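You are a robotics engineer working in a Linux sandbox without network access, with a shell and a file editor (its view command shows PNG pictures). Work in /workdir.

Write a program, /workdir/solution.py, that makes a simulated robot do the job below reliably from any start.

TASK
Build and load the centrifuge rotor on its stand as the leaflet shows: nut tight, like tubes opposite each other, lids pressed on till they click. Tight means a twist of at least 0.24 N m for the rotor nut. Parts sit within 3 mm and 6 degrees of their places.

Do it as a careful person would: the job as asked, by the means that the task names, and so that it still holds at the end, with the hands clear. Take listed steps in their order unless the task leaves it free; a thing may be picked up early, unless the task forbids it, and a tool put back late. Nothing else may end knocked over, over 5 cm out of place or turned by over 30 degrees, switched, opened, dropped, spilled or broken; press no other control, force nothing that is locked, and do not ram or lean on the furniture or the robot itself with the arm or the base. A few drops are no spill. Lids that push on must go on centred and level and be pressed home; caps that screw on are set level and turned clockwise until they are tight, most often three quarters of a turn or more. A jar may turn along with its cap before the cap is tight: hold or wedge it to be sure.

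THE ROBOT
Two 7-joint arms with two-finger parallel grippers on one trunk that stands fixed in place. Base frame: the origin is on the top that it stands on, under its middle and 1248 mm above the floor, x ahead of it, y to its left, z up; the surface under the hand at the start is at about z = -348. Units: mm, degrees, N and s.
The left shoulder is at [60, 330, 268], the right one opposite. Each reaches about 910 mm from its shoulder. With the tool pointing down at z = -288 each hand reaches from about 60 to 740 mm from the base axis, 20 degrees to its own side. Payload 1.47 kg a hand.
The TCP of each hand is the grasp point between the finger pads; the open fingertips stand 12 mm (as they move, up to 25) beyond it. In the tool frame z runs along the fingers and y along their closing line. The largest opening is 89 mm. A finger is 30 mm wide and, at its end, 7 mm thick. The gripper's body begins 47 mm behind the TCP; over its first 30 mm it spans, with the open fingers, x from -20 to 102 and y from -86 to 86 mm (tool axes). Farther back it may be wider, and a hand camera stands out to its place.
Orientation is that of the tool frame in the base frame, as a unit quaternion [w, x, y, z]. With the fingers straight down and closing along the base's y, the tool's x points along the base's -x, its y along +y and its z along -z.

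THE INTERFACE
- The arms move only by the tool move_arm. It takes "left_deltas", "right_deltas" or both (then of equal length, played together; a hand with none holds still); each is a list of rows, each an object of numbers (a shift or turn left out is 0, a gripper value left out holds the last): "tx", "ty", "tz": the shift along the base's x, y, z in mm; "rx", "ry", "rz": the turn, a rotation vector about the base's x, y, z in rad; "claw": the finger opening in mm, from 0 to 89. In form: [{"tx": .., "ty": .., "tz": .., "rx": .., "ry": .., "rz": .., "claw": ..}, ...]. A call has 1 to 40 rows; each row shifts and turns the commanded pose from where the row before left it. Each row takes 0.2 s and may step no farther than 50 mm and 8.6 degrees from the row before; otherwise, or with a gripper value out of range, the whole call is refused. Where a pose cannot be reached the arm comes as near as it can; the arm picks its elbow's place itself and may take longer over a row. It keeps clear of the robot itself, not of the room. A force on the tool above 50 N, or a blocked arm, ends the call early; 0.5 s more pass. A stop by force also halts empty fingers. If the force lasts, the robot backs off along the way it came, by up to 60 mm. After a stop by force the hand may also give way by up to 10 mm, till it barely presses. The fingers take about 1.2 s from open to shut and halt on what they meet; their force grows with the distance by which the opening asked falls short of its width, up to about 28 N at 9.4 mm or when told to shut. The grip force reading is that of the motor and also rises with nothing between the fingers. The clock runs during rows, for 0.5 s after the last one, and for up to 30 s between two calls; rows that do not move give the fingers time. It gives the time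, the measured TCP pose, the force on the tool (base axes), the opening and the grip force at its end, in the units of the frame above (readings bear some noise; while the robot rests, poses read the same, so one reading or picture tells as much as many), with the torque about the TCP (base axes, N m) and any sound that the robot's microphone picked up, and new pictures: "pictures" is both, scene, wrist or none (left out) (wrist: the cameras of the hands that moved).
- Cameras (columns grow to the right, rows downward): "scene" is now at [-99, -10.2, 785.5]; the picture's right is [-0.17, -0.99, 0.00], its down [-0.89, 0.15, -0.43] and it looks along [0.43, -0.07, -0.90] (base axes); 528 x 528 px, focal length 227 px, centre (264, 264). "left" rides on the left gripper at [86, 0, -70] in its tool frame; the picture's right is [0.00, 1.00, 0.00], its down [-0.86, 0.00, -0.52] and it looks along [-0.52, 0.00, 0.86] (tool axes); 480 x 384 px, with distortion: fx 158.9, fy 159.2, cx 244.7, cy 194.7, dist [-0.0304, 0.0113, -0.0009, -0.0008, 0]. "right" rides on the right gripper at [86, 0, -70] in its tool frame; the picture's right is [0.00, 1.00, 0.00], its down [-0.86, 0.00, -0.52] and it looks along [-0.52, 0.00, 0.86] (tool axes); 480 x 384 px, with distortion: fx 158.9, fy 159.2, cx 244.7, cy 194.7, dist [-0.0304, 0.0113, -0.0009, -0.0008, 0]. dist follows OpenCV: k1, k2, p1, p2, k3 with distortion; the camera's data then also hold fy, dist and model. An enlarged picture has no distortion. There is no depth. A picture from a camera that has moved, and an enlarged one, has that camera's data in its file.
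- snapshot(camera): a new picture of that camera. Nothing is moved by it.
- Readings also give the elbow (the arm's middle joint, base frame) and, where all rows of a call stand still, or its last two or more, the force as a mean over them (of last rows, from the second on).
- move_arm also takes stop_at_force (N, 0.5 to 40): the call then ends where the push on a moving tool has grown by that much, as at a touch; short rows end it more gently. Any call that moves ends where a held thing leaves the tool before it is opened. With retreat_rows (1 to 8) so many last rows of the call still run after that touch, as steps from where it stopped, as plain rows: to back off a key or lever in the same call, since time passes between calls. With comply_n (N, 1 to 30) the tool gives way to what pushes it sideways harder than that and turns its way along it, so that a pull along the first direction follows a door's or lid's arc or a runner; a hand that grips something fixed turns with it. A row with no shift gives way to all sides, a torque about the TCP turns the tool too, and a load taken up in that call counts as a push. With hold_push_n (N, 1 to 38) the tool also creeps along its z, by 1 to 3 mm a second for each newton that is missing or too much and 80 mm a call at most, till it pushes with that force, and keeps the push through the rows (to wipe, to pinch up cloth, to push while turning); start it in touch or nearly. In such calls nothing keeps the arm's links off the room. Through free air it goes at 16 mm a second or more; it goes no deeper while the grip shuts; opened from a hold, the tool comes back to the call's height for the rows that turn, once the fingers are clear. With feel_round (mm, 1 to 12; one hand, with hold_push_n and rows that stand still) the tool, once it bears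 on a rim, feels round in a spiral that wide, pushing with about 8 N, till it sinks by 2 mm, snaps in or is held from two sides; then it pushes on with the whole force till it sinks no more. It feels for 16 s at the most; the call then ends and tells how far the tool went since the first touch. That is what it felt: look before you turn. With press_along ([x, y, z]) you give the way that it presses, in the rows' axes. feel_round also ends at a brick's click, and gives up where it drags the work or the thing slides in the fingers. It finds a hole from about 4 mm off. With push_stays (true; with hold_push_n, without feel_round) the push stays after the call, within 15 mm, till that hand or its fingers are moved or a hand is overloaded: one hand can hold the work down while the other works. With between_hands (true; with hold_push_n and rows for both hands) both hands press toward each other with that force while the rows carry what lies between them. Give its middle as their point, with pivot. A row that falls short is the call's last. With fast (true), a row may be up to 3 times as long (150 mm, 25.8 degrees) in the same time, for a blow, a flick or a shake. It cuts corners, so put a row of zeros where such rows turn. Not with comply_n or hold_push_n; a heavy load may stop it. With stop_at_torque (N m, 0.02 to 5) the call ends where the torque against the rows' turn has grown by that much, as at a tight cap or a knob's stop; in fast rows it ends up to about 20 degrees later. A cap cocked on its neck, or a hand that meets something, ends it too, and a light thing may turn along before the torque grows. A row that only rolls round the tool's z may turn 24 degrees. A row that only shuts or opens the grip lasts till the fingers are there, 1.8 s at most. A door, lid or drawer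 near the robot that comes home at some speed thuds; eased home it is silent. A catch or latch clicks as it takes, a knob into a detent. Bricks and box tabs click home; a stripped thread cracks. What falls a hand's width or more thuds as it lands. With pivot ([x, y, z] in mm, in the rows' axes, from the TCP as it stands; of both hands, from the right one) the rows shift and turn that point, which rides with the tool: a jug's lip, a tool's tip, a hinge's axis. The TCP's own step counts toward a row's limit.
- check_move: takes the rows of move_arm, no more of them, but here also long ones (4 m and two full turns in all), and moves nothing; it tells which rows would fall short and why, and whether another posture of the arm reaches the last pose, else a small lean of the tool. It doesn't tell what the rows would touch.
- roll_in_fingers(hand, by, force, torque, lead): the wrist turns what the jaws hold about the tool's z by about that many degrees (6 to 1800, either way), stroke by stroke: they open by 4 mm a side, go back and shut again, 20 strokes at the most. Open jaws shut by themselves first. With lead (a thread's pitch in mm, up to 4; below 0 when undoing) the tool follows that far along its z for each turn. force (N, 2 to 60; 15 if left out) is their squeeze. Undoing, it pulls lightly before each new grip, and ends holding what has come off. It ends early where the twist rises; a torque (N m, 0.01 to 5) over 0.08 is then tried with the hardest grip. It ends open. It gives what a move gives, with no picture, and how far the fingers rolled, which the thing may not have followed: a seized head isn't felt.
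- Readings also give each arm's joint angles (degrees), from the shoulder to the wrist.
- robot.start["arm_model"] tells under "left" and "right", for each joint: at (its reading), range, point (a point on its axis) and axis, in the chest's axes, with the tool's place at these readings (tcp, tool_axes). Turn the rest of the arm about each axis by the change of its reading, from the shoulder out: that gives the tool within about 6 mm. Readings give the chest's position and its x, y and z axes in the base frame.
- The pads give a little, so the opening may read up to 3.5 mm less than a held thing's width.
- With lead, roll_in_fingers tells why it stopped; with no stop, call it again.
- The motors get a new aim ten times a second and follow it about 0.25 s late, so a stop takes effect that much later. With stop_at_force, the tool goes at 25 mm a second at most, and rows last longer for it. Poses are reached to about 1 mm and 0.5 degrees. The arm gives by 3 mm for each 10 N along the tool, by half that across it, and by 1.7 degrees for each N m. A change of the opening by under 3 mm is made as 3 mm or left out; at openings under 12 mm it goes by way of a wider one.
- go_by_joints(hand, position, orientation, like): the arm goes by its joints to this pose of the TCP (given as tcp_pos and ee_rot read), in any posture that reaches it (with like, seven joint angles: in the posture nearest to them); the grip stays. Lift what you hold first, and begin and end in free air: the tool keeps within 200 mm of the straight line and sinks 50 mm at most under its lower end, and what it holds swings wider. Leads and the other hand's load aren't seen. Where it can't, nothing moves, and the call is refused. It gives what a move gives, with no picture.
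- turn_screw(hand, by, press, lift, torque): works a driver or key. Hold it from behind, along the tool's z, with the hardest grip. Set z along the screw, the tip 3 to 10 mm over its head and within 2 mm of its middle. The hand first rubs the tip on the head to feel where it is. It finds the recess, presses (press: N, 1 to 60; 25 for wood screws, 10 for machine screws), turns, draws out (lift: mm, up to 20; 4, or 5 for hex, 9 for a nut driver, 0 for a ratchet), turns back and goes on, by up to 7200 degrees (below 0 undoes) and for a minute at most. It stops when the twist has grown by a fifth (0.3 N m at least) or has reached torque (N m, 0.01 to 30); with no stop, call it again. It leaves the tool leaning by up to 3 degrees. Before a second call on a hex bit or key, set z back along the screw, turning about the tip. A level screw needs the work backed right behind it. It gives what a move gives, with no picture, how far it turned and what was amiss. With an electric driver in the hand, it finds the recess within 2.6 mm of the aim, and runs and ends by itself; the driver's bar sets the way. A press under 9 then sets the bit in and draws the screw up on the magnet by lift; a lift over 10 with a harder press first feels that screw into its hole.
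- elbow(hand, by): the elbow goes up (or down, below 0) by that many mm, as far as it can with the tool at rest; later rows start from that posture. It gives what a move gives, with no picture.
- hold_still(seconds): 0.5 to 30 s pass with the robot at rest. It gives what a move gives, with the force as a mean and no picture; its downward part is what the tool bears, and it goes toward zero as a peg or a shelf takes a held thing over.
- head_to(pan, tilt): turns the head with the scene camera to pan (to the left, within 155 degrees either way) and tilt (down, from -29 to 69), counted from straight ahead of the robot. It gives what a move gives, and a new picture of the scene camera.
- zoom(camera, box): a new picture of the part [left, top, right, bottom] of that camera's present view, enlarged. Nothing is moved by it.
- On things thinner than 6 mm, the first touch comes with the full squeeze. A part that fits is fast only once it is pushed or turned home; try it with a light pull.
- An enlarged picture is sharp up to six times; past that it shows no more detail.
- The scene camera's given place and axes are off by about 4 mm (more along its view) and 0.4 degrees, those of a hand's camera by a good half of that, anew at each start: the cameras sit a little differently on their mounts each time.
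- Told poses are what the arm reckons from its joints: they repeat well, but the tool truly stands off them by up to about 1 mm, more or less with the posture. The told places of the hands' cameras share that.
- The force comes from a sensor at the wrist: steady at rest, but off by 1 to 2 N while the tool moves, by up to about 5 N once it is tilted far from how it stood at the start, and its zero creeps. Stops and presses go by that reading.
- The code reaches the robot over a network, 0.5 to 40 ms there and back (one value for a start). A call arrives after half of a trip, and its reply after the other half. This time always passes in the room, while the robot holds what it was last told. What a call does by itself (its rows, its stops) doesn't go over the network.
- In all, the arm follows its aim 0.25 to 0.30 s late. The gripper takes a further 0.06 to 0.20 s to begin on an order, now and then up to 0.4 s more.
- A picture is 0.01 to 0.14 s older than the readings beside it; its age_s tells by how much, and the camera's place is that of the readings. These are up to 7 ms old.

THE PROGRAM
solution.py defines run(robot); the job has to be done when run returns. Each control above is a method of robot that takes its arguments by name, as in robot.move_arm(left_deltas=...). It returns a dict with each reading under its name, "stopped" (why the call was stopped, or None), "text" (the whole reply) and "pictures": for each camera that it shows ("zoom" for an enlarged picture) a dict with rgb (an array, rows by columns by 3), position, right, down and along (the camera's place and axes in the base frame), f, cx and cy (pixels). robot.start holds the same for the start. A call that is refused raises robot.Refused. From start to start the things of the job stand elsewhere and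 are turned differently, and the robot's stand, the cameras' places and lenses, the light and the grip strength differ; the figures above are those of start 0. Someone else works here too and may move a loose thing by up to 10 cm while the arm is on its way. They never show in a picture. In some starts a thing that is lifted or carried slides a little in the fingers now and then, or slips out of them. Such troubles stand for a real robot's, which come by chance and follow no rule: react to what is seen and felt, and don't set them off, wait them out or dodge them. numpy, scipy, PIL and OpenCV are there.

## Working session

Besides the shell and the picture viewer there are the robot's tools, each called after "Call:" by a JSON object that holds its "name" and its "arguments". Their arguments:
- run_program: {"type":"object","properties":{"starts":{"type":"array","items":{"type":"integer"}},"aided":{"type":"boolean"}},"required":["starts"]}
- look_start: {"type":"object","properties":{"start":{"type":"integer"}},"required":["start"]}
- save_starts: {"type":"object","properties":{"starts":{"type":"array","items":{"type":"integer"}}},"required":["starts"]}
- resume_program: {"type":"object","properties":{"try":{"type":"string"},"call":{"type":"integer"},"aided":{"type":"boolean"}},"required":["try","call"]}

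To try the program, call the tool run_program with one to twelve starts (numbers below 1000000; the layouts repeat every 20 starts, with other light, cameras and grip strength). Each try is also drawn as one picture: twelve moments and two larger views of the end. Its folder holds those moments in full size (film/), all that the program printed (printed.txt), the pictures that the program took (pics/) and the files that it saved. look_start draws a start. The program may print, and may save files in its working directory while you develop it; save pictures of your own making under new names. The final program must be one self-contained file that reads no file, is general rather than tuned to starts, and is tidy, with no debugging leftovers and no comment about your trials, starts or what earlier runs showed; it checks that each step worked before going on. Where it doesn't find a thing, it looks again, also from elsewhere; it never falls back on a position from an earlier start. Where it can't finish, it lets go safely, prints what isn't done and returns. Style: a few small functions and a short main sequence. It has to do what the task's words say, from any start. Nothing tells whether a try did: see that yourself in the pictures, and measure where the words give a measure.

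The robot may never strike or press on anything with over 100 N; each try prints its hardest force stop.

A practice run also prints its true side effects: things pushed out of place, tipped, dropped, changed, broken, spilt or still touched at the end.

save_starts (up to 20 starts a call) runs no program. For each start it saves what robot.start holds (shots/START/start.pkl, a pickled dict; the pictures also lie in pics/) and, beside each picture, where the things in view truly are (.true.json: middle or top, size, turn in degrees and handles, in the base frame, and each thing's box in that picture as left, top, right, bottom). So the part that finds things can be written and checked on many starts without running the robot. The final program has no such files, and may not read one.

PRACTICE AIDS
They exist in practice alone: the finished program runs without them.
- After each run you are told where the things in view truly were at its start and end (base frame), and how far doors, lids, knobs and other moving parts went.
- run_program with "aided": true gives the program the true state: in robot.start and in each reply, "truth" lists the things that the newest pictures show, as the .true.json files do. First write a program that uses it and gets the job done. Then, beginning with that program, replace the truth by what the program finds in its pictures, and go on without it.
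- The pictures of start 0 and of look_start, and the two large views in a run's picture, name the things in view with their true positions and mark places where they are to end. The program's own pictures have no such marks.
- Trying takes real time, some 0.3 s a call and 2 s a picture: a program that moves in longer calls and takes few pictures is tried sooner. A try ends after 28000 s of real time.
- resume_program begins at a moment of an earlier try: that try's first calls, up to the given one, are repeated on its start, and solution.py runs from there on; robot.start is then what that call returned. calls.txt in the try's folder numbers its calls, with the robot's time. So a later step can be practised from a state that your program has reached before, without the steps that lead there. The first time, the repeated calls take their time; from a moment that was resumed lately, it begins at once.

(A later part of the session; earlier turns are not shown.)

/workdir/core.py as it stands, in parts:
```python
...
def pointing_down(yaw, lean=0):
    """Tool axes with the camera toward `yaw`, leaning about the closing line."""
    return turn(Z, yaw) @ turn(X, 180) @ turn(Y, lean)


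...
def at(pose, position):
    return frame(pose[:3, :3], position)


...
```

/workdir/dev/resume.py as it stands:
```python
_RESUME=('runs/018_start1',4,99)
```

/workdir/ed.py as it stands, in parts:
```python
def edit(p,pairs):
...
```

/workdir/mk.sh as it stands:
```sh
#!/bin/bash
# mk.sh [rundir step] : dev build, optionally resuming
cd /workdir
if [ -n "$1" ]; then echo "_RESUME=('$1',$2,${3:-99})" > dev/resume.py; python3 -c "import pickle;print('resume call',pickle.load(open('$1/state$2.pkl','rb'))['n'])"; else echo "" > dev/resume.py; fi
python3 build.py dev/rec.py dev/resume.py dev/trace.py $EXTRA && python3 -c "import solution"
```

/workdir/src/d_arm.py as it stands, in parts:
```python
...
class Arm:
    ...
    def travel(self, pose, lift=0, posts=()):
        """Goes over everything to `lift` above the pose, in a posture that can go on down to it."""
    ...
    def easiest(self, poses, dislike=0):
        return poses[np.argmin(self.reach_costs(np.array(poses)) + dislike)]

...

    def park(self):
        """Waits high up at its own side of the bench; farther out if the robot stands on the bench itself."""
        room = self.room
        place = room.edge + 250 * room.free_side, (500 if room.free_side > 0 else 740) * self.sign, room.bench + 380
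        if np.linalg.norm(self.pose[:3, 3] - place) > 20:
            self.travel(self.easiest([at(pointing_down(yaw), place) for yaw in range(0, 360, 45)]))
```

```bash
cd /workdir && cat lg.py; ls runs | tail -20; python3 lg.py 022_start1 2>/dev/null | head -60; cat dev/probe.py
```

```text
"""lg.py rundir [from [to]] : compact log (poses as x,y,z/tilt@bearing)"""
import sys,re,numpy as np
from scipy.spatial.transform import Rotation as R
def short(m):
    v=[float(x) for x in m.group(1).split()]
    if len(v)!=6: return m.group(0)
    M=R.from_rotvec(v[3:],degrees=True).as_matrix(); t=np.degrees(np.arccos(np.clip(M[2,2],-1,1)))
    return '%.0f,%.0f,%.0f'%tuple(v[:3])+('' if t<2 else '/%.0f'%t+('' if t>178 else '@%.0f'%np.degrees(np.arctan2(M[1,2],M[0,2]))))
lo,hi=(list(map(int,sys.argv[2:4]))+[0,99999][len(sys.argv[2:4]):])
n=0
for l in open('runs/'+sys.argv[1]+'/log.txt'):
    m=re.match(r'#(\d+)',l)
    if m: n=int(m.group(1))
    if not lo<=n<=hi or l.startswith('   <') or re.match(r'#\d+ (find_stand|refind|survey|fetch)',l): continue
    l=re.sub(r'\[([-\d\. ]+)\]',short,l.rstrip())
    l=re.sub(r'<[a-z ]+ (?=-?\d)','<',l).replace('( ','(').replace(' ())',')').replace('-> None','').replace('  ',' ')
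    print(l[:170])
017_start5
017_start7
017_start9
018_start1
018_start10
018_start11
018_start13
018_start15
018_start17
018_start18
018_start19
018_start4
018_start5
018_start6
018_start8
019_start1
020_start6
021_start19
022_start1
023_start1
== step 4 bucket at call 299
#317 !! the bucket is not where it was
#327 !! the left arm finds no way to [161. 467. 97.]
#332 refused go_by_joints it found no way there; nothing moved
#332 refused go_by_joints it found no way there; nothing moved
#333 refused go_by_joints it found no way there; nothing moved
#334 refused go_by_joints it found no way there; nothing moved
#337 refused go_by_joints it found no way there; nothing moved
#337 refused go_by_joints it found no way there; nothing moved
#338 refused go_by_joints it found no way there; nothing moved
#338 refused go_by_joints it found no way there; nothing moved
#338 !! the right arm finds no way to [112. 224. 98.]
#356 approach (left <161,467,-0 r0.77> 0,0,101/160@90) -> <160,466,-0 r0.68>
#366 look_at_held (left) <34,0,94/160@-179 r0.73>
#367 measure (left [yoke] (5 5 0.70)) -> <187,-1,83 r0.55> nominal 187,-1,84
#371 lower_into_seat (left [bucket] 178,70,29) -> short 0.6
#375 measure (left [bucket] (4 4 6)) -> <178,70,30 r0.59> nominal 178,70,29
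== step 5 bucket at call 375
#387 refused go_by_joints it found no way there; nothing moved
#388 refused go_by_joints it found no way there; nothing moved
#388 refused go_by_joints it found no way there; nothing moved
#388 refused go_by_joints it found no way there; nothing moved
#388 !! the right arm finds no way to [112. 224. 96.]
#398 refused go_by_joints it found no way there; nothing moved
#399 refused go_by_joints it found no way there; nothing moved
#399 refused go_by_joints it found no way there; nothing moved
#400 refused go_by_joints it found no way there; nothing moved
#400 !! the left arm finds no way to [112. 224. 100.]
#412 refused go_by_joints it found no way there; nothing moved
#412 refused go_by_joints it found no way there; nothing moved
#412 refused go_by_joints it found no way there; nothing moved
#412 refused go_by_joints it found no way there; nothing moved
#415 refused go_by_joints it found no way there; nothing moved
#415 refused go_by_joints it found no way there; nothing moved
#415 refused go_by_joints it found no way there; nothing moved
#415 refused go_by_joints it found no way there; nothing moved
#416 !! the right arm finds no way to [112. 224. 100.]
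#426 refused go_by_joints it found no way there; nothing moved
#427 refused go_by_joints it found no way there; nothing moved
#427 refused go_by_joints it found no way there; nothing moved
#428 refused go_by_joints it found no way there; nothing moved
#428 !! the left arm finds no way to [112. 224. 100.]
#433 refused go_by_joints it found no way there; nothing moved
#433 refused go_by_joints it found no way there; nothing moved
#433 refused go_by_joints it found no way there; nothing moved
#434 refused go_by_joints it found no way there; nothing moved
#436 !! the left arm finds no way to [112. 224. 100.]
#446 refused go_by_joints it found no way there; nothing moved
#447 refused go_by_joints it found no way there; nothing moved
#447 refused go_by_joints it found no way there; nothing moved
#447 refused go_by_joints it found no way there; nothing moved
#448 !! the right arm finds no way to [112. 224. 100.]
#451 refused go_by_joints it found no way there; nothing moved
#451 refused go_by_joints it found no way there; nothing moved
#451 refused go_by_joints it found no way there; nothing moved
#451 refused go_by_joints it found no way there; nothing moved
#451 !! the right arm finds no way to [112. 224. 98.]
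#463 refused go_by_joints it found no way there; nothing moved
#464 refused go_by_joints it found no way there; nothing moved
#464 refused go_by_joints it found no way there; nothing moved
import re
def _row(a,b):
    way=b[:3,3]-a[:3,3]; spin=Rotation.from_matrix(b[:3,:3]@a[:3,:3].T).as_rotvec()
    return dict(zip(("tx","ty","tz","rx","ry","rz"),np.r_[way,spin].tolist()))
def _run(robot):
    place=Workplace(robot); L,R=place.arms; raw=robot.r
    away=unit(np.array([51,-105,0.]))
    def probe(arm,tag):
        arm.travel(at(pointing_down(-64,-20),[230,110,310])); _print(tag,np.degrees(arm.joints).round())
        for yaw in (-100,-64,-30,0):
            out=[]
            for lean in (-10,-20,-30,-40):
                tool=at(pointing_down(yaw,lean),[111,225,99]); P=[arm.pose,at(tool,arm.pose[:3,3]),shift(*(away*70+[30,0,40]))@tool,tool]+[shift(z=20*k)@tool for k in range(1,11)]
                t=raw.check_move(**{arm.side+'_deltas':[_row(a,b) for a,b in pairwise(P)]})['text']
                m=re.search(r'\(row (\d+): ([^;]*);',t); out.append(f"{lean}: "+(f"z{99+20*(int(m[1])-3)} {m[2][-22:]}" if m else t[:20]))
            _print(tag,yaw,' | '.join(out))
    L.park(); R.claw(64); probe(R,'R')
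    L.travel(at(pointing_down(120),[-100,720,420])); _print('L out',np.degrees(L.joints).round()); probe(R,'R2')
    R.park(); L.claw(64); probe(L,'L')
```

View /workdir/shots/1/pics/000_scene.png

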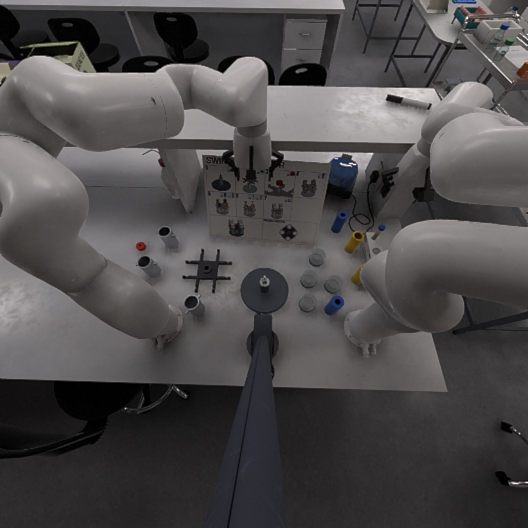

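```bash
cd /workdir && cat runs/023_start1/printed.txt; cat t_sim.py | head -70
```

```text
R [ 52. -11.   9. 120.  21.  61. 117.]
R -100 -10: z99 uld meet the other arm | -20: z99 uld meet the other arm | -30: z139 uld meet the other arm | -40: z179 uld meet the other arm
R -64 -10: z99 uld meet the other arm | -20: z99 uld meet the other arm | -30: z119 uld meet the other arm | -40: z159 uld meet the other arm
R -30 -10: z99 uld meet the other arm | -20: z99 uld meet the other arm | -30: z99 uld meet the other arm | -40: z139 uld meet the other arm
R 0 -10: z99 uld meet the other arm | -20: z99 uld meet the other arm | -30: z99 uld meet the other arm | -40: z119 uld meet the other arm
L out [-107.   -8.   -4.   94.   -1.   94.    8.]
R2 [ 52. -11.  10. 119.  20.  62. 117.]
R2 -100 -10: z259 uld meet the other arm | -20: every row is in reac | -30: every row is in reac | -40: every row is in reac
R2 -64 -10: z239 uld meet the other arm | -20: every row is in reac | -30: every row is in reac | -40: every row is in reac
R2 -30 -10: z239 uld meet the other arm | -20: z279 uld meet the other arm | -30: z299 uld meet the other arm | -40: every row is in reac
R2 0 -10: z99  meet the robot's body | -20: z119  meet the robot's body | -30: z199 uld meet the other arm | -40: z219 uld meet the other arm
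L [ 34. -24.  18. 124.   2.  98. -16.]
L -100 -10: every row is in reac | -20: every row is in reac | -30: every row is in reac | -40: every row is in reac
L -64 -10: z179  meet the robot's body | -20: every row is in reac | -30: every row is in reac | -40: every row is in reac
L -30 -10: z159  meet the robot's body | -20: every row is in reac | -30: every row is in reac | -40: every row is in reac
L 0 -10: z99  meet the robot's body | -20: z99  meet the robot's body | -30: z99  meet the robot's body | -40: z99  meet the robot's body
calls 330 real 65 cpu 1
"""offline: whole motion sequence with a kinematic fake robot"""
from core import *
import core,pickle,json,time,sys
from t_plan import things
from dl import SH,tpose
np.set_printoptions(suppress=True,precision=0,linewidth=200)
class Fake:
    class Refused(Exception): pass
    def __init__(s,n): s.start=pickle.load(open(f'shots/{n}/start.pkl','rb')); s.st=dict(s.start); s.ch={x:Chain(s.start,x) for x in('left','right')}; s.n=0; s.gap=99
    def put(s,side,pose,q):
        x,y,z,w=Rotation.from_matrix(pose[:3,:3]).as_quat(); s.st.update({side+'_ee_rot':[w,x,y,z],side+'_tcp_pos':pose[:3,3].copy(),side+'_joint angles':np.degrees(q),'stopped':None})
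        s.gap=min(s.gap,s.arms[side].clearance(q[None])[0]); return dict(s.st)
    def go_by_joints(s,hand,position,orientation,like):
        s.n+=1; w,x,y,z=orientation; return s.put(hand,frame(Rotation.from_quat([x,y,z,w]).as_matrix(),position),np.radians(like))
    def move_arm(s,**k):
        side='left' if 'left_deltas' in k else 'right'; a=s.arms[side]; P=a.pose.copy(); q=a.joints
        for r in k[side+'_deltas']:
            if 'tx' not in r: continue
            P[:3,3]+=[r['tx'],r['ty'],r['tz']]; P[:3,:3]=Rotation.from_rotvec([r['rx'],r['ry'],r['rz']]).as_matrix()@P[:3,:3]
            (q,),(ok,)=a.chain.solve(P,[q])
            s.put(side,P if ok else a.chain.forward(q[None])[0][0],q)
        return dict(s.st,stopped=None)
for n in map(int,sys.argv[1:]):
    t0=time.time(); rb=Fake(n); th=[t for t in things(n) if t['name'] in SH]; pl=Workplace.__new__(Workplace); pl.arms=[Arm(rb,x) for x in('left','right')]; rb.arms={a.side:a for a in pl.arms}
    pl.stand=tpose([t for t in th if t['name']=='rotor stand'][0]); b=pl.stand[2,3]
    pl.room=Room(b,512 if n==1 else 187 if n==19 else 137,-1 if n==1 else 1,b+351,[(60,330,55,330),(60,-330,55,330),(0,0,45,900)])
    pl.loose=[Part(SH[t['name']],tpose(t),1) for t in th if t['name']!='rotor stand']; pl.built=[]; pl.rack=[]; pl.tried=[]; pl.note_rack()
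    for a in pl.arms: a.room=pl.room; a.stand=pl.stand
    out=[]
    for step in leaflet():
        sh=step.shape
        if not pl.known(sh): pl.built.append(step); continue
        cost,arm,grip,part=min([(*choose_grip(pl,step,p),p) for p in pl.known(sh)],key=lambda c:c[0]); rb.gap=99; n0=rb.n; msg=''
        try:
            pl.use(arm); arm.travel(part.pose@grip,180-grip[2,3]); arm.glide(part.pose@grip); q=np.degrees(arm.joints); arm.held=Part(sh,inverse(grip)); arm.glide(shift(z=70)@arm.pose)
            tools=[arm.stand@step.seat@turn(Z,y)@grip for y in range(0,360,sh.symmetry or 15)]; tool=arm.easiest(tools); arm.travel(tool,HOVER-step.seat[2,3]); arm.glide(tool); arm.glide(shift(z=40)@tool)
        except Setback as e: msg=str(e)
        arm.held=None; lean=angle(grip[:3,2],-Z)
        if msg or cost>8 or rb.gap<15 or (sh is NUT and lean>1): print(f'  {n} {sh.name} {part.pose[:2,3]} {arm.side} cost {cost:.1f} lean {lean:.0f} gap {rb.gap:.0f} legs {rb.n-n0} {q} {msg}')
        pl.loose.remove(part); pl.built.append(step)
    print(n,'legs',rb.n,'cpu %.0f'%(time.time()-t0))
```

```bash
cd /workdir && python3 - <<'E'
from ed import edit
edit('src/d_arm.py',[(('    def park(self):','range(0, 360, 45)]))\n'),'''    def park(self):
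        """Waits high up at its own side of the bench; swung back if the robot stands on the bench itself."""
        room = self.room
        x, y, height = (room.edge + 250, 500, 380) if room.free_side > 0 else (-100, 720, 420)
        place = x, y * self.sign, room.bench + height
        if np.linalg.norm(self.pose[:3, 3] - place) > 20:
            self.travel(self.easiest([at(pointing_down(yaw), place) for yaw in range(0, 360, 45)]))
''')])
E
tail -12 src/d_arm.py; cat ed.py; ./mk.sh
```

```text
        self.claw(shape.width + 14)
        self.glide(self.pose @ shift(z=-45), step=15)

    def park(self):
        """Waits high up at its own side of the bench; swung back if the robot stands on the bench itself."""
        room = self.room
        x, y, height = (room.edge + 250, 500, 380) if room.free_side > 0 else (-100, 720, 420)
        place = x, y * self.sign, room.bench + height
        if np.linalg.norm(self.pose[:3, 3] - place) > 20:
            self.travel(self.easiest([at(pointing_down(yaw), place) for yaw in range(0, 360, 45)]))
range(0, 360, 45)]))

def edit(p,pairs):
    s=open(p).read()
    for a,b in pairs:
        if isinstance(a,tuple):
            i=s.index(a[0]); j=s.index(a[1],i) if a[1] else len(s); s=s[:i]+b+s[j:]
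        else:
            assert s.count(a)==1,(p,a,s.count(a)); s=s.replace(a,b)
    open(p,'w').write(s)Traceback (most recent call last):
  File "<string>", line 1, in <module>
    import solution
  File "/workdir/solution.py", line 831
    range(0, 360, 45)]))
                     ^
SyntaxError: unmatched ']'
```

```bash
cd /workdir && python3 - <<'E'
s=open('src/d_arm.py').read()
s=s.replace("for yaw in range(0, 360, 45)]))\nrange(0, 360, 45)]))\n","for yaw in range(0, 360, 45)]))\n")
open('src/d_arm.py','w').write(s)
E
tail -5 src/d_arm.py; ./mk.sh
```

```text
        x, y, height = (room.edge + 250, 500, 380) if room.free_side > 0 else (-100, 720, 420)
        place = x, y * self.sign, room.bench + height
        if np.linalg.norm(self.pose[:3, 3] - place) > 20:
            self.travel(self.easiest([at(pointing_down(yaw), place) for yaw in range(0, 360, 45)]))
```

Call:
{"name": "run_program", "arguments": {"starts": [1,21,0,2,3,7,9,12,14,16,39,26], "aided": true}}

```text
start 1: the program ran to its end; ended at 2085 s after 1554 calls; force stops 0; side effects: none; picture: runs/024_start1/film.png
truly, at the start (base frame, mm): rotor stand middle [186.0, -1.0, 64.0], turned -83.0 degrees; rotor yoke middle [257.0, 210.0, 14.0], turned -90.0 degrees; wide bore adapter middle [237.0, -336.0, 48.0], turned -176.0 degrees; wide culture tube middle [217.0, -488.0, 58.0], turned 121.0 degrees; rotor bucket middle [111.0, 225.0, 44.0], turned -119.0 degrees; slim bore adapter middle [122.0, -228.0, 48.0], turned 61.0 degrees; slim culture tube middle [274.0, -405.0, 65.0], turned -90.0 degrees; rotor bucket middle [370.0, 365.0, 44.0], turned 170.0 degrees; wide bore adapter middle [365.0, -329.0, 48.0], turned 27.0 degrees; wide culture tube middle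 [297.0, -492.0, 58.0], turned 29.0 degrees; rotor bucket middle [247.0, 407.0, 44.0], turned 5.0 degrees; slim bore adapter middle [457.0, -285.0, 48.0], turned -53.0 degrees; slim culture tube middle [386.0, -405.0, 65.0], turned -90.0 degrees; rotor nut middle [349.0, 480.0, 10.0], turned -111.0 degrees; bucket lid middle [138.0, -149.0, 27.0], turned -75.0 degrees; bucket lid middle [208.0, -243.0, 27.0], turned 111.0 degrees
truly, at the end (base frame, mm): rotor stand middle [186.0, -1.0, 64.0], turned -83.0 degrees; rotor yoke middle [186.0, -1.0, 98.0], turned -83.0 degrees; rotor bucket middle [178.0, 71.0, 74.0], turned 97.0 degrees; wide bore adapter middle [197.0, -72.0, 82.0], turned -111.0 degrees; wide culture tube middle [197.0, -72.0, 97.0], turned -163.0 degrees; rotor bucket middle [196.0, -72.0, 74.0], turned -83.0 degrees; slim bore adapter middle [257.0, 6.0, 82.0], turned 68.0 degrees; slim culture tube middle [115.0, -9.0, 99.0], turned 172.0 degrees; rotor bucket middle [257.0, 6.0, 74.0], turned -173.0 degrees; wide bore adapter middle [179.0, 70.0, 82.0], turned 81.0 degrees; wide culture tube middle [179.0, 70.0, 96.0], turned 138.0 degrees; rotor bucket middle [115.0, -9.0, 74.0], turned 7.0 degrees; slim bore adapter middle [115.0, -9.0, 82.0], turned 110.0 degrees; slim culture tube middle [257.0, 6.0, 98.0], turned 7.0 degrees; rotor nut middle [186.0, -1.0, 122.0], turned 156.0 degrees; bucket lid middle [138.0, -149.0, 27.0], turned -75.0 degrees
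Not finished: the lid could not be put in its place. Still to be put on the rotor: lid, lid, lid.
calls 1349 real 2665 cpu 202

start 21: the program ran to its end; ended at 1166 s after 924 calls; force stops 0; side effects: none; picture: runs/024_start21/film.png
truly, at the start (base frame, mm): rotor stand middle [186.0, -1.0, 64.0], turned -83.0 degrees; rotor yoke middle [257.0, 210.0, 14.0], turned -90.0 degrees; wide bore adapter middle [237.0, -336.0, 48.0], turned -176.0 degrees; wide culture tube middle [217.0, -487.0, 58.0], turned 121.0 degrees; rotor bucket middle [111.0, 225.0, 44.0], turned -119.0 degrees; slim bore adapter middle [122.0, -228.0, 48.0], turned 61.0 degrees; slim culture tube middle [274.0, -405.0, 65.0], turned -90.0 degrees; rotor bucket middle [370.0, 366.0, 44.0], turned 170.0 degrees; wide bore adapter middle [366.0, -328.0, 48.0], turned 27.0 degrees; wide culture tube middle [297.0, -492.0, 58.0], turned 29.0 degrees; rotor bucket middle [247.0, 407.0, 44.0], turned 5.0 degrees; slim bore adapter middle [457.0, -285.0, 48.0], turned -53.0 degrees; slim culture tube middle [386.0, -405.0, 65.0], turned -90.0 degrees; rotor nut middle [348.0, 480.0, 10.0], turned -111.0 degrees; bucket lid middle [138.0, -148.0, 27.0], turned -75.0 degrees; bucket lid middle [208.0, -243.0, 27.0], turned 111.0 degrees
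truly, at the end (base frame, mm): rotor stand middle [186.0, -1.0, 64.0], turned -83.0 degrees; rotor yoke middle [186.0, -1.0, 98.0], turned -83.0 degrees; rotor bucket middle [179.0, 71.0, 74.0], turned 97.0 degrees; wide bore adapter middle [237.0, -336.0, 48.0], turned -176.0 degrees; wide culture tube middle [217.0, -487.0, 58.0], turned 121.0 degrees; rotor bucket middle [195.0, -72.0, 74.0], turned -83.0 degrees; slim bore adapter middle [258.0, 8.0, 82.0], turned 69.0 degrees; slim culture tube middle [274.0, -405.0, 65.0], turned -90.0 degrees; rotor bucket middle [258.0, 8.0, 74.0], turned -173.0 degrees; wide bore adapter middle [179.0, 71.0, 82.0], turned 111.0 degrees; wide culture tube middle [297.0, -492.0, 58.0], turned 29.0 degrees; rotor bucket middle [115.0, -9.0, 74.0], turned 7.0 degrees; slim bore adapter middle [115.0, -10.0, 82.0], turned 180.0 degrees; slim culture tube middle [386.0, -405.0, 65.0], turned -90.0 degrees; rotor nut middle [186.0, -1.0, 122.0], turned 121.0 degrees; bucket lid middle [138.0, -148.0, 27.0], turned -75.0 degrees
Not finished: the wide adapter could not be put in its place. Still to be put on the rotor: wide adapter, slim tube, slim tube, wide tube, wide tube, lid, lid, lid, lid.
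calls 706 real 1595 cpu 114

start 0: the program ran to its end; ended at 1177 s after 797 calls; force stops 0; side effects: none; picture: runs/024_start0/film.png
truly, at the start (base frame, mm): rotor stand middle [415.0, -56.0, -284.0], turned 84.0 degrees; rotor yoke middle [387.0, -281.0, -334.0], turned 97.0 degrees; rotor bucket middle [459.0, -458.0, -304.0], turned -177.0 degrees; wide bore adapter middle [453.0, 238.0, -300.0], turned -165.0 degrees; wide culture tube middle [256.0, 280.0, -290.0], turned -38.0 degrees; rotor bucket middle [340.0, -445.0, -304.0], turned 60.0 degrees; slim bore adapter middle [351.0, 75.0, -300.0], turned 170.0 degrees; slim culture tube middle [376.0, 355.0, -283.0], turned 90.0 degrees; rotor bucket middle [588.0, -275.0, -304.0], turned 78.0 degrees; wide bore adapter middle [376.0, 146.0, -300.0], turned -7.0 degrees; wide culture tube middle [567.0, 405.0, -290.0], turned 161.0 degrees; rotor bucket middle [241.0, -471.0, -304.0], turned -164.0 degrees; slim bore adapter middle [364.0, 282.0, -300.0], turned -20.0 degrees; slim culture tube middle [264.0, 355.0, -283.0], turned 90.0 degrees; rotor nut middle [621.0, -382.0, -338.0], turned -141.0 degrees; bucket lid middle [566.0, 48.0, -321.0], turned -149.0 degrees
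truly, at the end (base frame, mm): rotor stand middle [355.0, -83.0, -284.0], turned 84.0 degrees; rotor yoke middle [355.0, -83.0, -250.0], turned 173.0 degrees; rotor bucket middle [346.0, -154.0, -274.0], turned 83.0 degrees; wide bore adapter middle [426.0, -92.0, -266.0], turned 156.0 degrees; wide culture tube middle [426.0, -92.0, -252.0], turned -59.0 degrees; rotor bucket middle [283.0, -76.0, -274.0], turned 173.0 degrees; slim bore adapter middle [362.0, -12.0, -266.0], turned 161.0 degrees; slim culture tube middle [362.0, -11.0, -250.0], turned 38.0 degrees; rotor bucket middle [363.0, -12.0, -274.0], turned -97.0 degrees; wide bore adapter middle [283.0, -77.0, -266.0], turned -47.0 degrees; wide culture tube middle [283.0, -76.0, -252.0], turned 138.0 degrees; rotor bucket middle [426.0, -92.0, -274.0], turned -7.0 degrees; slim bore adapter middle [345.0, -154.0, -266.0], turned -89.0 degrees; rotor nut middle [355.0, -83.0, -226.0], turned -123.0 degrees; bucket lid middle [283.0, -76.0, -209.0], turned 173.0 degrees; bucket lid middle [346.0, -154.0, -210.0], turned -128.0 degrees
calls 796 real 1678 cpu 79

start 2: the program ran to its end; ended at 563 s after 404 calls; force stops 0; side effects: none; picture: runs/024_start2/film.png
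truly, at the start (base frame, mm): rotor stand middle [412.0, -74.0, -284.0], turned -1.0 degrees; rotor yoke middle [471.0, -303.0, -334.0], turned 99.0 degrees; rotor bucket middle [340.0, -499.0, -304.0], turned 87.0 degrees; wide bore adapter middle [440.0, 75.0, -300.0], turned 160.0 degrees; rotor bucket middle [641.0, -429.0, -304.0], turned 61.0 degrees; slim bore adapter middle [364.0, 238.0, -300.0], turned 91.0 degrees; slim culture tube middle [364.0, 344.0, -283.0], turned 84.0 degrees; rotor bucket middle [456.0, -498.0, -304.0], turned -67.0 degrees; wide bore adapter middle [281.0, 244.0, -300.0], turned 32.0 degrees; wide culture tube middle [364.0, 432.0, -290.0], turned -96.0 degrees; slim bore adapter middle [485.0, 171.0, -300.0], turned -66.0 degrees; slim culture tube middle [253.0, 356.0, -283.0], turned 84.0 degrees; bucket lid middle [521.0, 81.0, -321.0], turned -34.0 degrees; bucket lid middle [585.0, 398.0, -321.0], turned 170.0 degrees; bucket lid middle [637.0, 166.0, -321.0], turned -40.0 degrees; bucket lid middle [354.0, 112.0, -321.0], turned 95.0 degrees
truly, at the end (base frame, mm): rotor stand middle [412.0, -74.0, -284.0], turned -1.0 degrees; rotor yoke middle [412.0, -74.0, -250.0], turned 89.0 degrees; rotor bucket middle [340.0, -499.0, -304.0], turned 87.0 degrees; wide bore adapter middle [440.0, 75.0, -300.0], turned 160.0 degrees; rotor bucket middle [641.0, -429.0, -304.0], turned 61.0 degrees; slim bore adapter middle [364.0, 238.0, -300.0], turned 91.0 degrees; slim culture tube middle [364.0, 344.0, -283.0], turned 84.0 degrees; rotor bucket middle [456.0, -498.0, -304.0], turned -67.0 degrees; wide bore adapter middle [281.0, 244.0, -300.0], turned 32.0 degrees; wide culture tube middle [364.0, 432.0, -290.0],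 turned -96.0 degrees; rotor bucket middle [230.0, -488.0, -304.0], turned 131.0 degrees; slim bore adapter middle [485.0, 171.0, -300.0], turned -66.0 degrees; slim culture tube middle [253.0, 356.0, -283.0], turned 84.0 degrees; rotor nut middle [155.0, -401.0, -338.0], turned -77.0 degrees; bucket lid middle [521.0, 81.0, -321.0], turned -34.0 degrees; bucket lid middle [585.0, 398.0, -321.0], turned 170.0 degrees
Not finished: the nut could not be put in its place. Still to be put on the rotor: nut, bucket, bucket, bucket, bucket, slim adapter, slim adapter, wide adapter, wide adapter, slim tube, slim tube, wide tube, wide tube, lid, lid, lid, lid.
calls 404 real 726 cpu 106

start 3: the program ran to its end; ended at 3879 s after 2468 calls; force stops 0; side effects: none; picture: runs/024_start3/film.png
truly, at the start (base frame, mm): rotor stand middle [393.0, -50.0, -284.0], turned 90.0 degrees; rotor yoke middle [526.0, -256.0, -334.0], turned -12.0 degrees; rotor bucket middle [382.0, -408.0, -304.0], turned -178.0 degrees; wide bore adapter middle [590.0, 341.0, -300.0], turned 99.0 degrees; wide culture tube middle [290.0, 282.0, -290.0], turned 145.0 degrees; slim culture tube middle [376.0, 355.0, -283.0], turned 90.0 degrees; rotor bucket middle [461.0, -549.0, -304.0], turned 111.0 degrees; wide bore adapter middle [295.0, 199.0, -300.0], turned 71.0 degrees; wide culture tube middle [405.0, 77.0, -290.0], turned 59.0 degrees; rotor bucket middle [245.0, -410.0, -304.0], turned 80.0 degrees; slim bore adapter middle [574.0, 430.0, -300.0], turned 65.0 degrees; slim culture tube middle [264.0, 355.0, -283.0], turned 90.0 degrees; rotor nut middle [632.0, -400.0, -338.0], turned -53.0 degrees; bucket lid middle [570.0, 86.0, -321.0], turned -93.0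 degrees; bucket lid middle [386.0, 174.0, -321.0], turned -43.0 degrees; bucket lid middle [585.0, 226.0, -321.0], turned -74.0 degrees
truly, at the end (base frame, mm): rotor stand middle [393.0, -50.0, -284.0], turned 90.0 degrees; rotor yoke middle [393.0, -50.0, -250.0], turned -1.0 degrees; rotor bucket middle [392.0, 22.0, -274.0], turned -91.0 degrees; wide bore adapter middle [321.0, -51.0, -266.0], turned 24.0 degrees; wide culture tube middle [290.0, 282.0, -290.0], turned 145.0 degrees; rotor bucket middle [466.0, -48.0, -274.0], turned 179.0 degrees; slim bore adapter middle [393.0, -123.0, -266.0], turned 73.0 degrees; slim culture tube middle [435.0, -61.0, -239.0], turned -142.0 degrees; rotor bucket middle [393.0, -123.0, -274.0], turned 89.0 degrees; wide bore adapter middle [465.0, -48.0, -266.0], turned 86.0 degrees; wide culture tube middle [528.0, 91.0, -333.0], turned 151.0 degrees; rotor bucket middle [321.0, -51.0, -274.0], turned -1.0 degrees; slim bore adapter middle [393.0, 22.0, -266.0], turned 21.0 degrees; rotor nut middle [393.0, -50.0, -226.0], turned -6.0 degrees; bucket lid middle [570.0, 85.0, -321.0], turned -93.0 degrees; bucket lid middle [377.0, 191.0, -321.0], turned -33.0 degrees
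Not finished: the slim tube could not be put in its place. Still to be put on the rotor: slim tube, slim tube, wide tube, wide tube, lid, lid, lid, lid.
calls 2463 real 5204 cpu 1036

start 7: the program ran to its end; ended at 1103 s after 736 calls; force stops 0; side effects: none; picture: runs/024_start7/film.png
truly, at the start (base frame, mm): rotor stand middle [486.0, -35.0, -284.0], turned -92.0 degrees; rotor yoke middle [392.0, -280.0, -334.0], turned 90.0 degrees; rotor bucket middle [634.0, -292.0, -304.0], turned 58.0 degrees; wide bore adapter middle [354.0, 288.0, -300.0], turned -107.0 degrees; wide culture tube middle [419.0, 446.0, -290.0], turned 50.0 degrees; rotor bucket middle [547.0, -447.0, -304.0], turned -127.0 degrees; slim bore adapter middle [533.0, 308.0, -300.0], turned -126.0 degrees; slim culture tube middle [369.0, 396.0, -283.0], turned 99.0 degrees; rotor bucket middle [369.0, -430.0, -304.0], turned 45.0 degrees; wide bore adapter middle [342.0, 199.0, -300.0], turned 0.0 degrees; wide culture tube middle [617.0, 118.0, -290.0], turned -121.0 degrees; rotor bucket middle [269.0, -516.0, -304.0], turned -170.0 degrees; slim bore adapter middle [267.0, 298.0, -300.0], turned 54.0 degrees; slim culture tube middle [258.0, 378.0, -283.0], turned 99.0 degrees; rotor nut middle [556.0, -307.0, -338.0], turned 10.0 degrees; bucket lid middle [328.0, -90.0, -321.0], turned -62.0 degrees
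truly, at the end (base frame, mm): rotor stand middle [486.0, -35.0, -284.0], turned -92.0 degrees; rotor yoke middle [487.0, -35.0, -250.0], turned 88.0 degrees; rotor bucket middle [415.0, -32.0, -274.0], turned 178.0 degrees; wide bore adapter middle [485.0, -107.0, -266.0], turned -140.0 degrees; wide culture tube middle [484.0, -107.0, -252.0], turned -12.0 degrees; rotor bucket middle [558.0, -38.0, -274.0], turned -2.0 degrees; slim bore adapter middle [558.0, -38.0, -266.0], turned -159.0 degrees; slim culture tube middle [558.0, -38.0, -250.0], turned 50.0 degrees; rotor bucket middle [490.0, 36.0, -274.0], turned 88.0 degrees; wide bore adapter middle [490.0, 36.0, -266.0], turned -17.0 degrees; wide culture tube middle [490.0, 36.0, -252.0], turned -138.0 degrees; rotor bucket middle [485.0, -107.0, -274.0], turned 88.0 degrees; slim bore adapter middle [416.0, -32.0, -266.0], turned -66.0 degrees; slim culture tube middle [416.0, -31.0, -249.0], turned -39.0 degrees; rotor nut middle [486.0, -35.0, -226.0], turned 112.0 degrees; bucket lid middle [558.0, -38.0, -210.0], turned -49.0 degrees
calls 736 real 1609 cpu 80

start 9: the program ran to its end; ended at 1203 s after 827 calls; force stops 0; side effects: none; picture: runs/024_start9/film.png
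truly, at the start (base frame, mm): rotor stand middle [392.0, -54.0, -284.0], turned 92.0 degrees; rotor yoke middle [635.0, -190.0, -334.0], turned -74.0 degrees; rotor bucket middle [207.0, -312.0, -304.0], turned -75.0 degrees; wide bore adapter middle [365.0, 118.0, -300.0], turned 97.0 degrees; wide culture tube middle [394.0, 445.0, -290.0], turned 30.0 degrees; rotor bucket middle [365.0, -409.0, -304.0], turned -161.0 degrees; slim bore adapter middle [225.0, 427.0, -300.0], turned -170.0 degrees; slim culture tube middle [368.0, 351.0, -283.0], turned 85.0 degrees; rotor bucket middle [231.0, -428.0, -304.0], turned 140.0 degrees; wide bore adapter middle [434.0, 225.0, -300.0], turned -20.0 degrees; wide culture tube middle [312.0, 355.0, -285.0], turned 85.0 degrees; rotor bucket middle [449.0, -361.0, -304.0], turned 21.0 degrees; slim bore adapter middle [201.0, 253.0, -300.0], turned 137.0 degrees; slim culture tube middle [257.0, 360.0, -283.0], turned 85.0 degrees; rotor nut middle [306.0, -553.0, -338.0], turned 4.0 degrees; bucket lid middle [437.0, 95.0, -321.0], turned 93.0 degrees
truly, at the end (base frame, mm): rotor stand middle [403.0, -144.0, -284.0], turned 88.0 degrees; rotor yoke middle [403.0, -144.0, -250.0], turned -92.0 degrees; rotor bucket middle [475.0, -148.0, -274.0], turned -2.0 degrees; wide bore adapter middle [332.0, -143.0, -266.0], turned 66.0 degrees; wide culture tube middle [331.0, -143.0, -252.0], turned -62.0 degrees; rotor bucket middle [401.0, -216.0, -274.0], turned -92.0 degrees; slim bore adapter middle [406.0, -72.0, -266.0], turned 157.0 degrees; slim culture tube middle [406.0, -72.0, -250.0], turned 24.0 degrees; rotor bucket middle [331.0, -143.0, -274.0], turned 178.0 degrees; wide bore adapter middle [476.0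, -147.0, -266.0], turned -66.0 degrees; wide culture tube middle [476.0, -147.0, -252.0], turned 38.0 degrees; rotor bucket middle [406.0, -72.0, -274.0], turned 88.0 degrees; slim bore adapter middle [401.0, -217.0, -266.0], turned -165.0 degrees; slim culture tube middle [401.0, -216.0, -250.0], turned -96.0 degrees; rotor nut middle [403.0, -144.0, -226.0], turned 52.0 degrees; bucket lid middle [401.0, -216.0, -209.0], turned 61.0 degrees
calls 825 real 1735 cpu 83

start 12: the program ran to its end; ended at 1601 s after 1083 calls; force stops 0; side effects: none; picture: runs/024_start12/film.png
truly, at the start (base frame, mm): rotor stand middle [387.0, 11.0, -284.0], turned 99.0 degrees; rotor yoke middle [551.0, -215.0, -334.0], turned 77.0 degrees; rotor bucket middle [431.0, -373.0, -304.0], turned -90.0 degrees; wide bore adapter middle [591.0, 212.0, -300.0], turned 162.0 degrees; wide culture tube middle [324.0, 346.0, -290.0], turned -107.0 degrees; rotor bucket middle [320.0, -312.0, -304.0], turned -74.0 degrees; slim bore adapter middle [420.0, 241.0, -300.0], turned -15.0 degrees; slim culture tube middle [371.0, 425.0, -283.0], turned 83.0 degrees; rotor bucket middle [371.0, -459.0, -304.0], turned 19.0 degrees; wide bore adapter middle [599.0, 358.0, -300.0], turned -93.0 degrees; wide culture tube middle [326.0, 280.0, -290.0], turned 152.0 degrees; rotor bucket middle [219.0, -317.0, -304.0], turned 133.0 degrees; slim bore adapter middle [306.0, 539.0, -300.0], turned -109.0 degrees; slim culture tube middle [260.0, 440.0, -283.0], turned 83.0 degrees; rotor nut middle [387.0, -174.0, -338.0], turned 130.0 degrees; bucket lid middle [582.0, 140.0, -321.0], turned 175.0 degrees
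truly, at the end (base frame, mm): rotor stand middle [387.0, 11.0, -284.0], turned 99.0 degrees; rotor yoke middle [388.0, 11.0, -250.0], turned 99.0 degrees; rotor bucket middle [376.0, 81.0, -274.0], turned 99.0 degrees; wide bore adapter middle [400.0, -60.0, -266.0], turned 126.0 degrees; wide culture tube middle [400.0, -60.0, -252.0], turned -159.0 degrees; rotor bucket middle [459.0, 20.0, -274.0], turned 8.0 degrees; slim bore adapter middle [460.0, 20.0, -266.0], turned -37.0 degrees; slim culture tube middle [317.0, -1.0, -250.0], turned 8.0 degrees; rotor bucket middle [317.0, -2.0, -274.0], turned -171.0 degrees; wide bore adapter middle [376.0, 81.0, -266.0], turned -130.0 degrees; wide culture tube middle [375.0, 82.0, -252.0], turned -85.0 degrees; rotor bucket middle [400.0, -60.0, -274.0], turned 98.0 degrees; slim bore adapter middle [317.0, -2.0, -266.0], turned 141.0 degrees; slim culture tube middle [459.0, 21.0, -250.0], turned -60.0 degrees; rotor nut middle [387.0, 11.0, -226.0], turned 136.0 degrees; bucket lid middle [400.0, -60.0, -210.0], turned 139.0 degrees
calls 1082 real 2208 cpu 180

start 14: the program ran to its end; ended at 1240 s after 815 calls; force stops 0; side effects: none; picture: runs/024_start14/film.png
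truly, at the start (base frame, mm): rotor stand middle [387.0, 43.0, -284.0], turned 89.0 degrees; rotor yoke middle [393.0, -160.0, -334.0], turned 90.0 degrees; rotor bucket middle [238.0, -436.0, -304.0], turned -61.0 degrees; wide bore adapter middle [519.0, 31.0, -300.0], turned -56.0 degrees; wide culture tube middle [257.0, 545.0, -290.0], turned 157.0 degrees; rotor bucket middle [526.0, -340.0, -304.0], turned 30.0 degrees; slim bore adapter middle [447.0, 312.0, -300.0], turned -96.0 degrees; slim culture tube middle [376.0, 455.0, -283.0], turned 90.0 degrees; rotor bucket middle [628.0, -213.0, -304.0], turned -58.0 degrees; wide bore adapter middle [261.0, 313.0, -300.0], turned -73.0 degrees; wide culture tube middle [636.0, 257.0, -290.0], turned 164.0 degrees; rotor bucket middle [338.0, -333.0, -304.0], turned 17.0 degrees; slim bore adapter middle [189.0, 333.0, -300.0], turned 36.0 degrees; slim culture tube middle [264.0, 455.0, -283.0], turned 90.0 degrees; rotor nut middle [539.0, -105.0, -338.0], turned -119.0 degrees; bucket lid middle [539.0, 122.0, -321.0], turned 137.0 degrees
truly, at the end (base frame, mm): rotor stand middle [387.0, 43.0, -284.0], turned 89.0 degrees; rotor yoke middle [387.0, 43.0, -250.0], turned -180.0 degrees; rotor bucket middle [459.0, 45.0, -274.0], turned 0.0 degrees; wide bore adapter middle [316.0, 43.0, -266.0], turned -69.0 degrees; wide culture tube middle [316.0, 43.0, -252.0], turned 22.0 degrees; rotor bucket middle [389.0, 115.0, -274.0], turned 91.0 degrees; slim bore adapter middle [389.0, 115.0, -266.0], turned -124.0 degrees; slim culture tube middle [389.0, 115.0, -250.0], turned 76.0 degrees; rotor bucket middle [388.0, -29.0, -274.0], turned -90.0 degrees; wide bore adapter middle [459.0, 45.0, -266.0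], turned -13.0 degrees; wide culture tube middle [459.0, 45.0, -252.0], turned -122.0 degrees; rotor bucket middle [315.0, 43.0, -274.0], turned 0.0 degrees; slim bore adapter middle [387.0, -29.0, -266.0], turned 51.0 degrees; slim culture tube middle [387.0, -28.0, -250.0], turned -45.0 degrees; rotor nut middle [387.0, 43.0, -226.0], turned -128.0 degrees; bucket lid middle [389.0, 115.0, -210.0], turned 123.0 degrees
calls 814 real 1735 cpu 87

start 16: the program ran to its end; ended at 1424 s after 949 calls; force stops 0; side effects: none; picture: runs/024_start16/film.png
truly, at the start (base frame, mm): rotor stand middle [384.0, 34.0, -284.0], turned 88.0 degrees; rotor yoke middle [377.0, -177.0, -334.0], turned 89.0 degrees; rotor bucket middle [450.0, -427.0, -304.0], turned -28.0 degrees; wide bore adapter middle [407.0, 206.0, -300.0], turned 19.0 degrees; wide culture tube middle [543.0, 517.0, -290.0], turned -1.0 degrees; rotor bucket middle [360.0, -333.0, -304.0], turned -173.0 degrees; slim bore adapter middle [553.0, 137.0, -300.0], turned -107.0 degrees; slim culture tube middle [364.0, 452.0, -283.0], turned 66.0 degrees; rotor bucket middle [225.0, -455.0, -304.0], turned -88.0 degrees; wide bore adapter middle [195.0, 339.0, -300.0], turned -95.0 degrees; wide culture tube middle [567.0, 437.0, -290.0], turned -123.0 degrees; rotor bucket middle [205.0, -253.0, -304.0], turned -54.0 degrees; slim bore adapter middle [280.0, 315.0, -300.0], turned 97.0 degrees; slim culture tube middle [261.0, 498.0, -283.0], turned 66.0 degrees; rotor nut middle [556.0, -291.0, -338.0], turned -1.0 degrees; bucket lid middle [654.0, 260.0, -321.0], turned -15.0 degrees
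truly, at the end (base frame, mm): rotor stand middle [384.0, 34.0, -284.0], turned 88.0 degrees; rotor yoke middle [384.0, 34.0, -250.0], turned 178.0 degrees; rotor bucket middle [312.0, 38.0, -274.0], turned -2.0 degrees; wide bore adapter middle [383.0, -38.0, -266.0], turned 0.0 degrees; wide culture tube middle [386.0, 106.0, -252.0], turned -62.0 degrees; rotor bucket middle [456.0, 32.0, -274.0], turned 178.0 degrees; slim bore adapter middle [312.0, 38.0, -266.0], turned -139.0 degrees; slim culture tube middle [312.0, 39.0, -250.0], turned -11.0 degrees; rotor bucket middle [383.0, -39.0, -274.0], turned -92.0 degrees; wide bore adapter middle [387.0, 106.0, -266.0], turned -81.0 degrees; wide culture tube middle [383.0, -38.0, -252.0], turned 177.0 degrees; rotor bucket middle [387.0, 106.0, -274.0], turned 88.0 degrees; slim bore adapter middle [456.0, 32.0, -266.0], turned 140.0 degrees; slim culture tube middle [456.0, 33.0, -249.0], turned -70.0 degrees; rotor nut middle [384.0, 34.0, -226.0], turned 43.0 degrees; bucket lid middle [387.0, 106.0, -210.0], turned -46.0 degrees
calls 947 real 1996 cpu 173

start 39: the program ran to its end; ended at 1108 s after 734 calls; force stops 0; side effects: none; picture: runs/024_start39/film.png
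truly, at the start (base frame, mm): rotor stand middle [520.0, 108.0, -284.0], turned -4.0 degrees; rotor yoke middle [601.0, -125.0, -334.0], turned 85.0 degrees; rotor bucket middle [406.0, -89.0, -304.0], turned -98.0 degrees; wide bore adapter middle [492.0, 379.0, -300.0], turned 6.0 degrees; wide culture tube middle [498.0, 243.0, -290.0], turned -110.0 degrees; rotor bucket middle [395.0, -181.0, -304.0], turned -61.0 degrees; slim bore adapter middle [672.0, 246.0, -300.0], turned -111.0 degrees; slim culture tube middle [430.0, 505.0, -283.0], turned 99.0 degrees; rotor bucket middle [458.0, -378.0, -304.0], turned 159.0 degrees; wide bore adapter middle [263.0, 392.0, -300.0], turned -71.0 degrees; wide culture tube middle [515.0, 590.0, -290.0], turned -48.0 degrees; rotor bucket middle [631.0, -347.0, -304.0], turned 71.0 degrees; slim bore adapter middle [561.0, 380.0, -300.0], turned -159.0 degrees; slim culture tube middle [319.0, 488.0, -283.0], turned 99.0 degrees; rotor nut middle [301.0, -214.0, -338.0], turned -160.0 degrees; bucket lid middle [511.0, 312.0, -321.0], turned 179.0 degrees
truly, at the end (base frame, mm): rotor stand middle [520.0, 108.0, -284.0], turned -4.0 degrees; rotor yoke middle [520.0, 108.0, -250.0], turned 86.0 degrees; rotor bucket middle [525.0, 179.0, -274.0], turned -94.0 degrees; wide bore adapter middle [448.0, 113.0, -266.0], turned -44.0 degrees; wide culture tube middle [448.0, 113.0, -252.0], turned -114.0 degrees; rotor bucket middle [515.0, 36.0, -274.0], turned -94.0 degrees; slim bore adapter middle [515.0, 36.0, -266.0], turned -130.0 degrees; slim culture tube middle [525.0, 180.0, -250.0], turned 50.0 degrees; rotor bucket middle [591.0, 103.0, -274.0], turned 176.0 degrees; wide bore adapter middle [591.0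, 103.0, -266.0], turned -90.0 degrees; wide culture tube middle [592.0, 104.0, -252.0], turned -97.0 degrees; rotor bucket middle [448.0, 112.0, -274.0], turned 176.0 degrees; slim bore adapter middle [525.0, 180.0, -266.0], turned 168.0 degrees; slim culture tube middle [515.0, 36.0, -250.0], turned -25.0 degrees; rotor nut middle [520.0, 108.0, -226.0], turned -50.0 degrees; bucket lid middle [525.0, 179.0, -209.0], turned 160.0 degrees
calls 731 real 1534 cpu 77

start 26: the program ran to its end; ended at 1185 s after 788 calls; force stops 0; side effects: none; picture: runs/024_start26/film.png
truly, at the start (base frame, mm): rotor stand middle [514.0, 63.0, -284.0], turned 91.0 degrees; rotor yoke middle [382.0, -134.0, -334.0], turned 92.0 degrees; rotor bucket middle [607.0, -95.0, -304.0], turned 83.0 degrees; wide culture tube middle [480.0, 358.0, -290.0], turned 138.0 degrees; rotor bucket middle [388.0, -384.0, -304.0], turned 163.0 degrees; slim bore adapter middle [633.0, 408.0, -300.0], turned -170.0 degrees; slim culture tube middle [376.0, 455.0, -283.0], turned 90.0 degrees; rotor bucket middle [521.0, -309.0, -304.0], turned 119.0 degrees; wide bore adapter middle [244.0, 382.0, -300.0], turned -71.0 degrees; wide culture tube middle [507.0, 465.0, -290.0], turned 127.0 degrees; slim bore adapter middle [360.0, 162.0, -300.0], turned 48.0 degrees; slim culture tube middle [264.0, 455.0, -283.0], turned 90.0 degrees; rotor nut middle [553.0, -410.0, -338.0], turned -136.0 degrees; bucket lid middle [460.0, 266.0, -321.0], turned 165.0 degrees; bucket lid middle [669.0, 177.0, -321.0], turned -14.0 degrees; bucket lid middle [357.0, 249.0, -321.0], turned 103.0 degrees
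truly, at the end (base frame, mm): rotor stand middle [417.0, 53.0, -284.0], turned 89.0 degrees; rotor yoke middle [417.0, 53.0, -250.0], turned 89.0 degrees; rotor bucket middle [419.0, 125.0, -274.0], turned 89.0 degrees; wide bore adapter middle [488.0, 52.0, -266.0], turned -13.0 degrees; wide culture tube middle [344.0, 55.0, -252.0], turned 91.0 degrees; rotor bucket middle [345.0, 54.0, -274.0], turned -1.0 degrees; slim bore adapter middle [415.0, -19.0, -266.0], turned 144.0 degrees; slim culture tube middle [418.0, 126.0, -250.0], turned 59.0 degrees; rotor bucket middle [415.0, -19.0, -274.0], turned 89.0 degrees; wide bore adapter middle [345.0, 54.0, -266.0], turned 167.0 degrees; wide culture tube middle [488.0, 53.0, -251.0], turned 66.0 degrees; rotor bucket middle [489.0, 52.0, -274.0], turned 179.0 degrees; slim bore adapter middle [419.0, 126.0, -266.0], turned 0.0 degrees; slim culture tube middle [414.0, -19.0, -249.0], turned -62.0 degrees; rotor nut middle [417.0, 53.0, -226.0], turned -69.0 degrees; bucket lid middle [419.0, 125.0, -209.0], turned 150.0 degrees
calls 786 real 1673 cpu 76
```

```bash
cd /workdir; for s in 0 7 9 12 14 16 39 26; do echo "--- $s"; grep '!!' runs/024_start$s/log.txt | cut -c1-100; done; echo; python3 lg.py 024_start21 560 | cut -c1-150 | grep -v refused | head -50
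```

```text
--- 0
#47 !! the left hand camera doesn't see the stand well
--- 7
--- 9
#46 !! the left hand camera doesn't see the stand well
#372 !! the right hand was stopped: stopped in row 1 (right hand): the force on the tool changed by 
--- 12
#146 !! the yoke is not where it was
#326 !! the bucket slipped out of the fingers
#752 !! the wide tube slipped out of the fingers
#820 !! the wide tube is not where it was
--- 14
#558 !! the wide tube slipped out of the fingers
--- 16
#178 !! the nut is not where it was
#260 !! the left arm finds no way to [  83.   85. -133.]
#382 !! the left arm finds no way to [ 125.  139. -133.]
#400 !! the right arm finds no way to [ 105. -253. -132.]
--- 39
--- 26
#45 !! the left hand camera doesn't see the stand well

#568 look_at_held (right) <39,2,107/160@180 r0.66>
#569 measure (right [bucket] (5 5 0.70)) -> <259,7,28 r0.58> nominal 259,8,28
#573 lower_into_seat (right [slim adapter] 259,7,32) -> short 0.6
#577 measure (right [slim adapter] (4 4 6)) -> <260,7,32 r0.67> nominal 259,7,32
== step 7 slim adapter at call 577
#591 approach (right <459,-286,-2 r0.57> 0,0,114/160@-30) -> <460,-286,-1 r0.55>
#602 look_at_held (right) <41,2,106/160@-180 r0.74>
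#603 measure (right [bucket] (5 5 0.70)) -> <116,-10,28 r0.50> nominal 116,-10,28
#607 lower_into_seat (right [slim adapter] 116,-10,32) -> short 0.2
#611 measure (right [slim adapter] (4 4 6)) -> <116,-10,32 r0.75> nominal 116,-10,32
== step 8 wide adapter at call 611
#624 approach (right <367,-330,-2 r0.59> 0,0,110/180) -> <367,-329,-2 r0.62>
#634 look_at_held (right) <-1,2,110/180 r0.68>
#635 measure (right [bucket] (5 5 0.70)) -> <180,70,28 r0.59> nominal 179,70,28
#639 lower_into_seat (right [wide adapter] 180,70,32) -> short 1.0
#643 measure (right [wide adapter] (4 4 6)) -> <180,71,33 r0.71> nominal 180,70,32
== step 9 wide adapter at call 643
#673 !! the left arm finds no way to [ 239. -337. 109.]
#681 !! the right arm finds no way to [ 239. -337. 109.]
#695 !! the left arm finds no way to [ 239. -337. 109.]
#701 !! the left arm finds no way to [ 239. -337. 109.]
#701 !! the left arm finds no way to [-100. 720. 419.]
#702 !! the left arm finds no way to [ 239. -337. 109.]
#702 !! the left arm finds no way to [-100. 720. 419.]
#703 !! the left arm finds no way to [ 239. -337. 109.]
#703 !! the left arm finds no way to [-100. 720. 419.]
#704 !! the left arm finds no way to [ 239. -337. 109.]
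#704 !! the left arm finds no way to [-100. 720. 419.]
#705 !! the left arm finds no way to [ 239. -337. 109.]
#705 !! the left arm finds no way to [-100. 720. 419.]
#706 !! the left arm finds no way to [ 239. -337. 109.]
Not finished: the wide adapter could not be put in its place. Still to be put on the rotor: wide adapter, slim tube, slim tube, wide tube, wide tube, 
#706 !! the left arm finds no way to [-100. 720. 419.]
```

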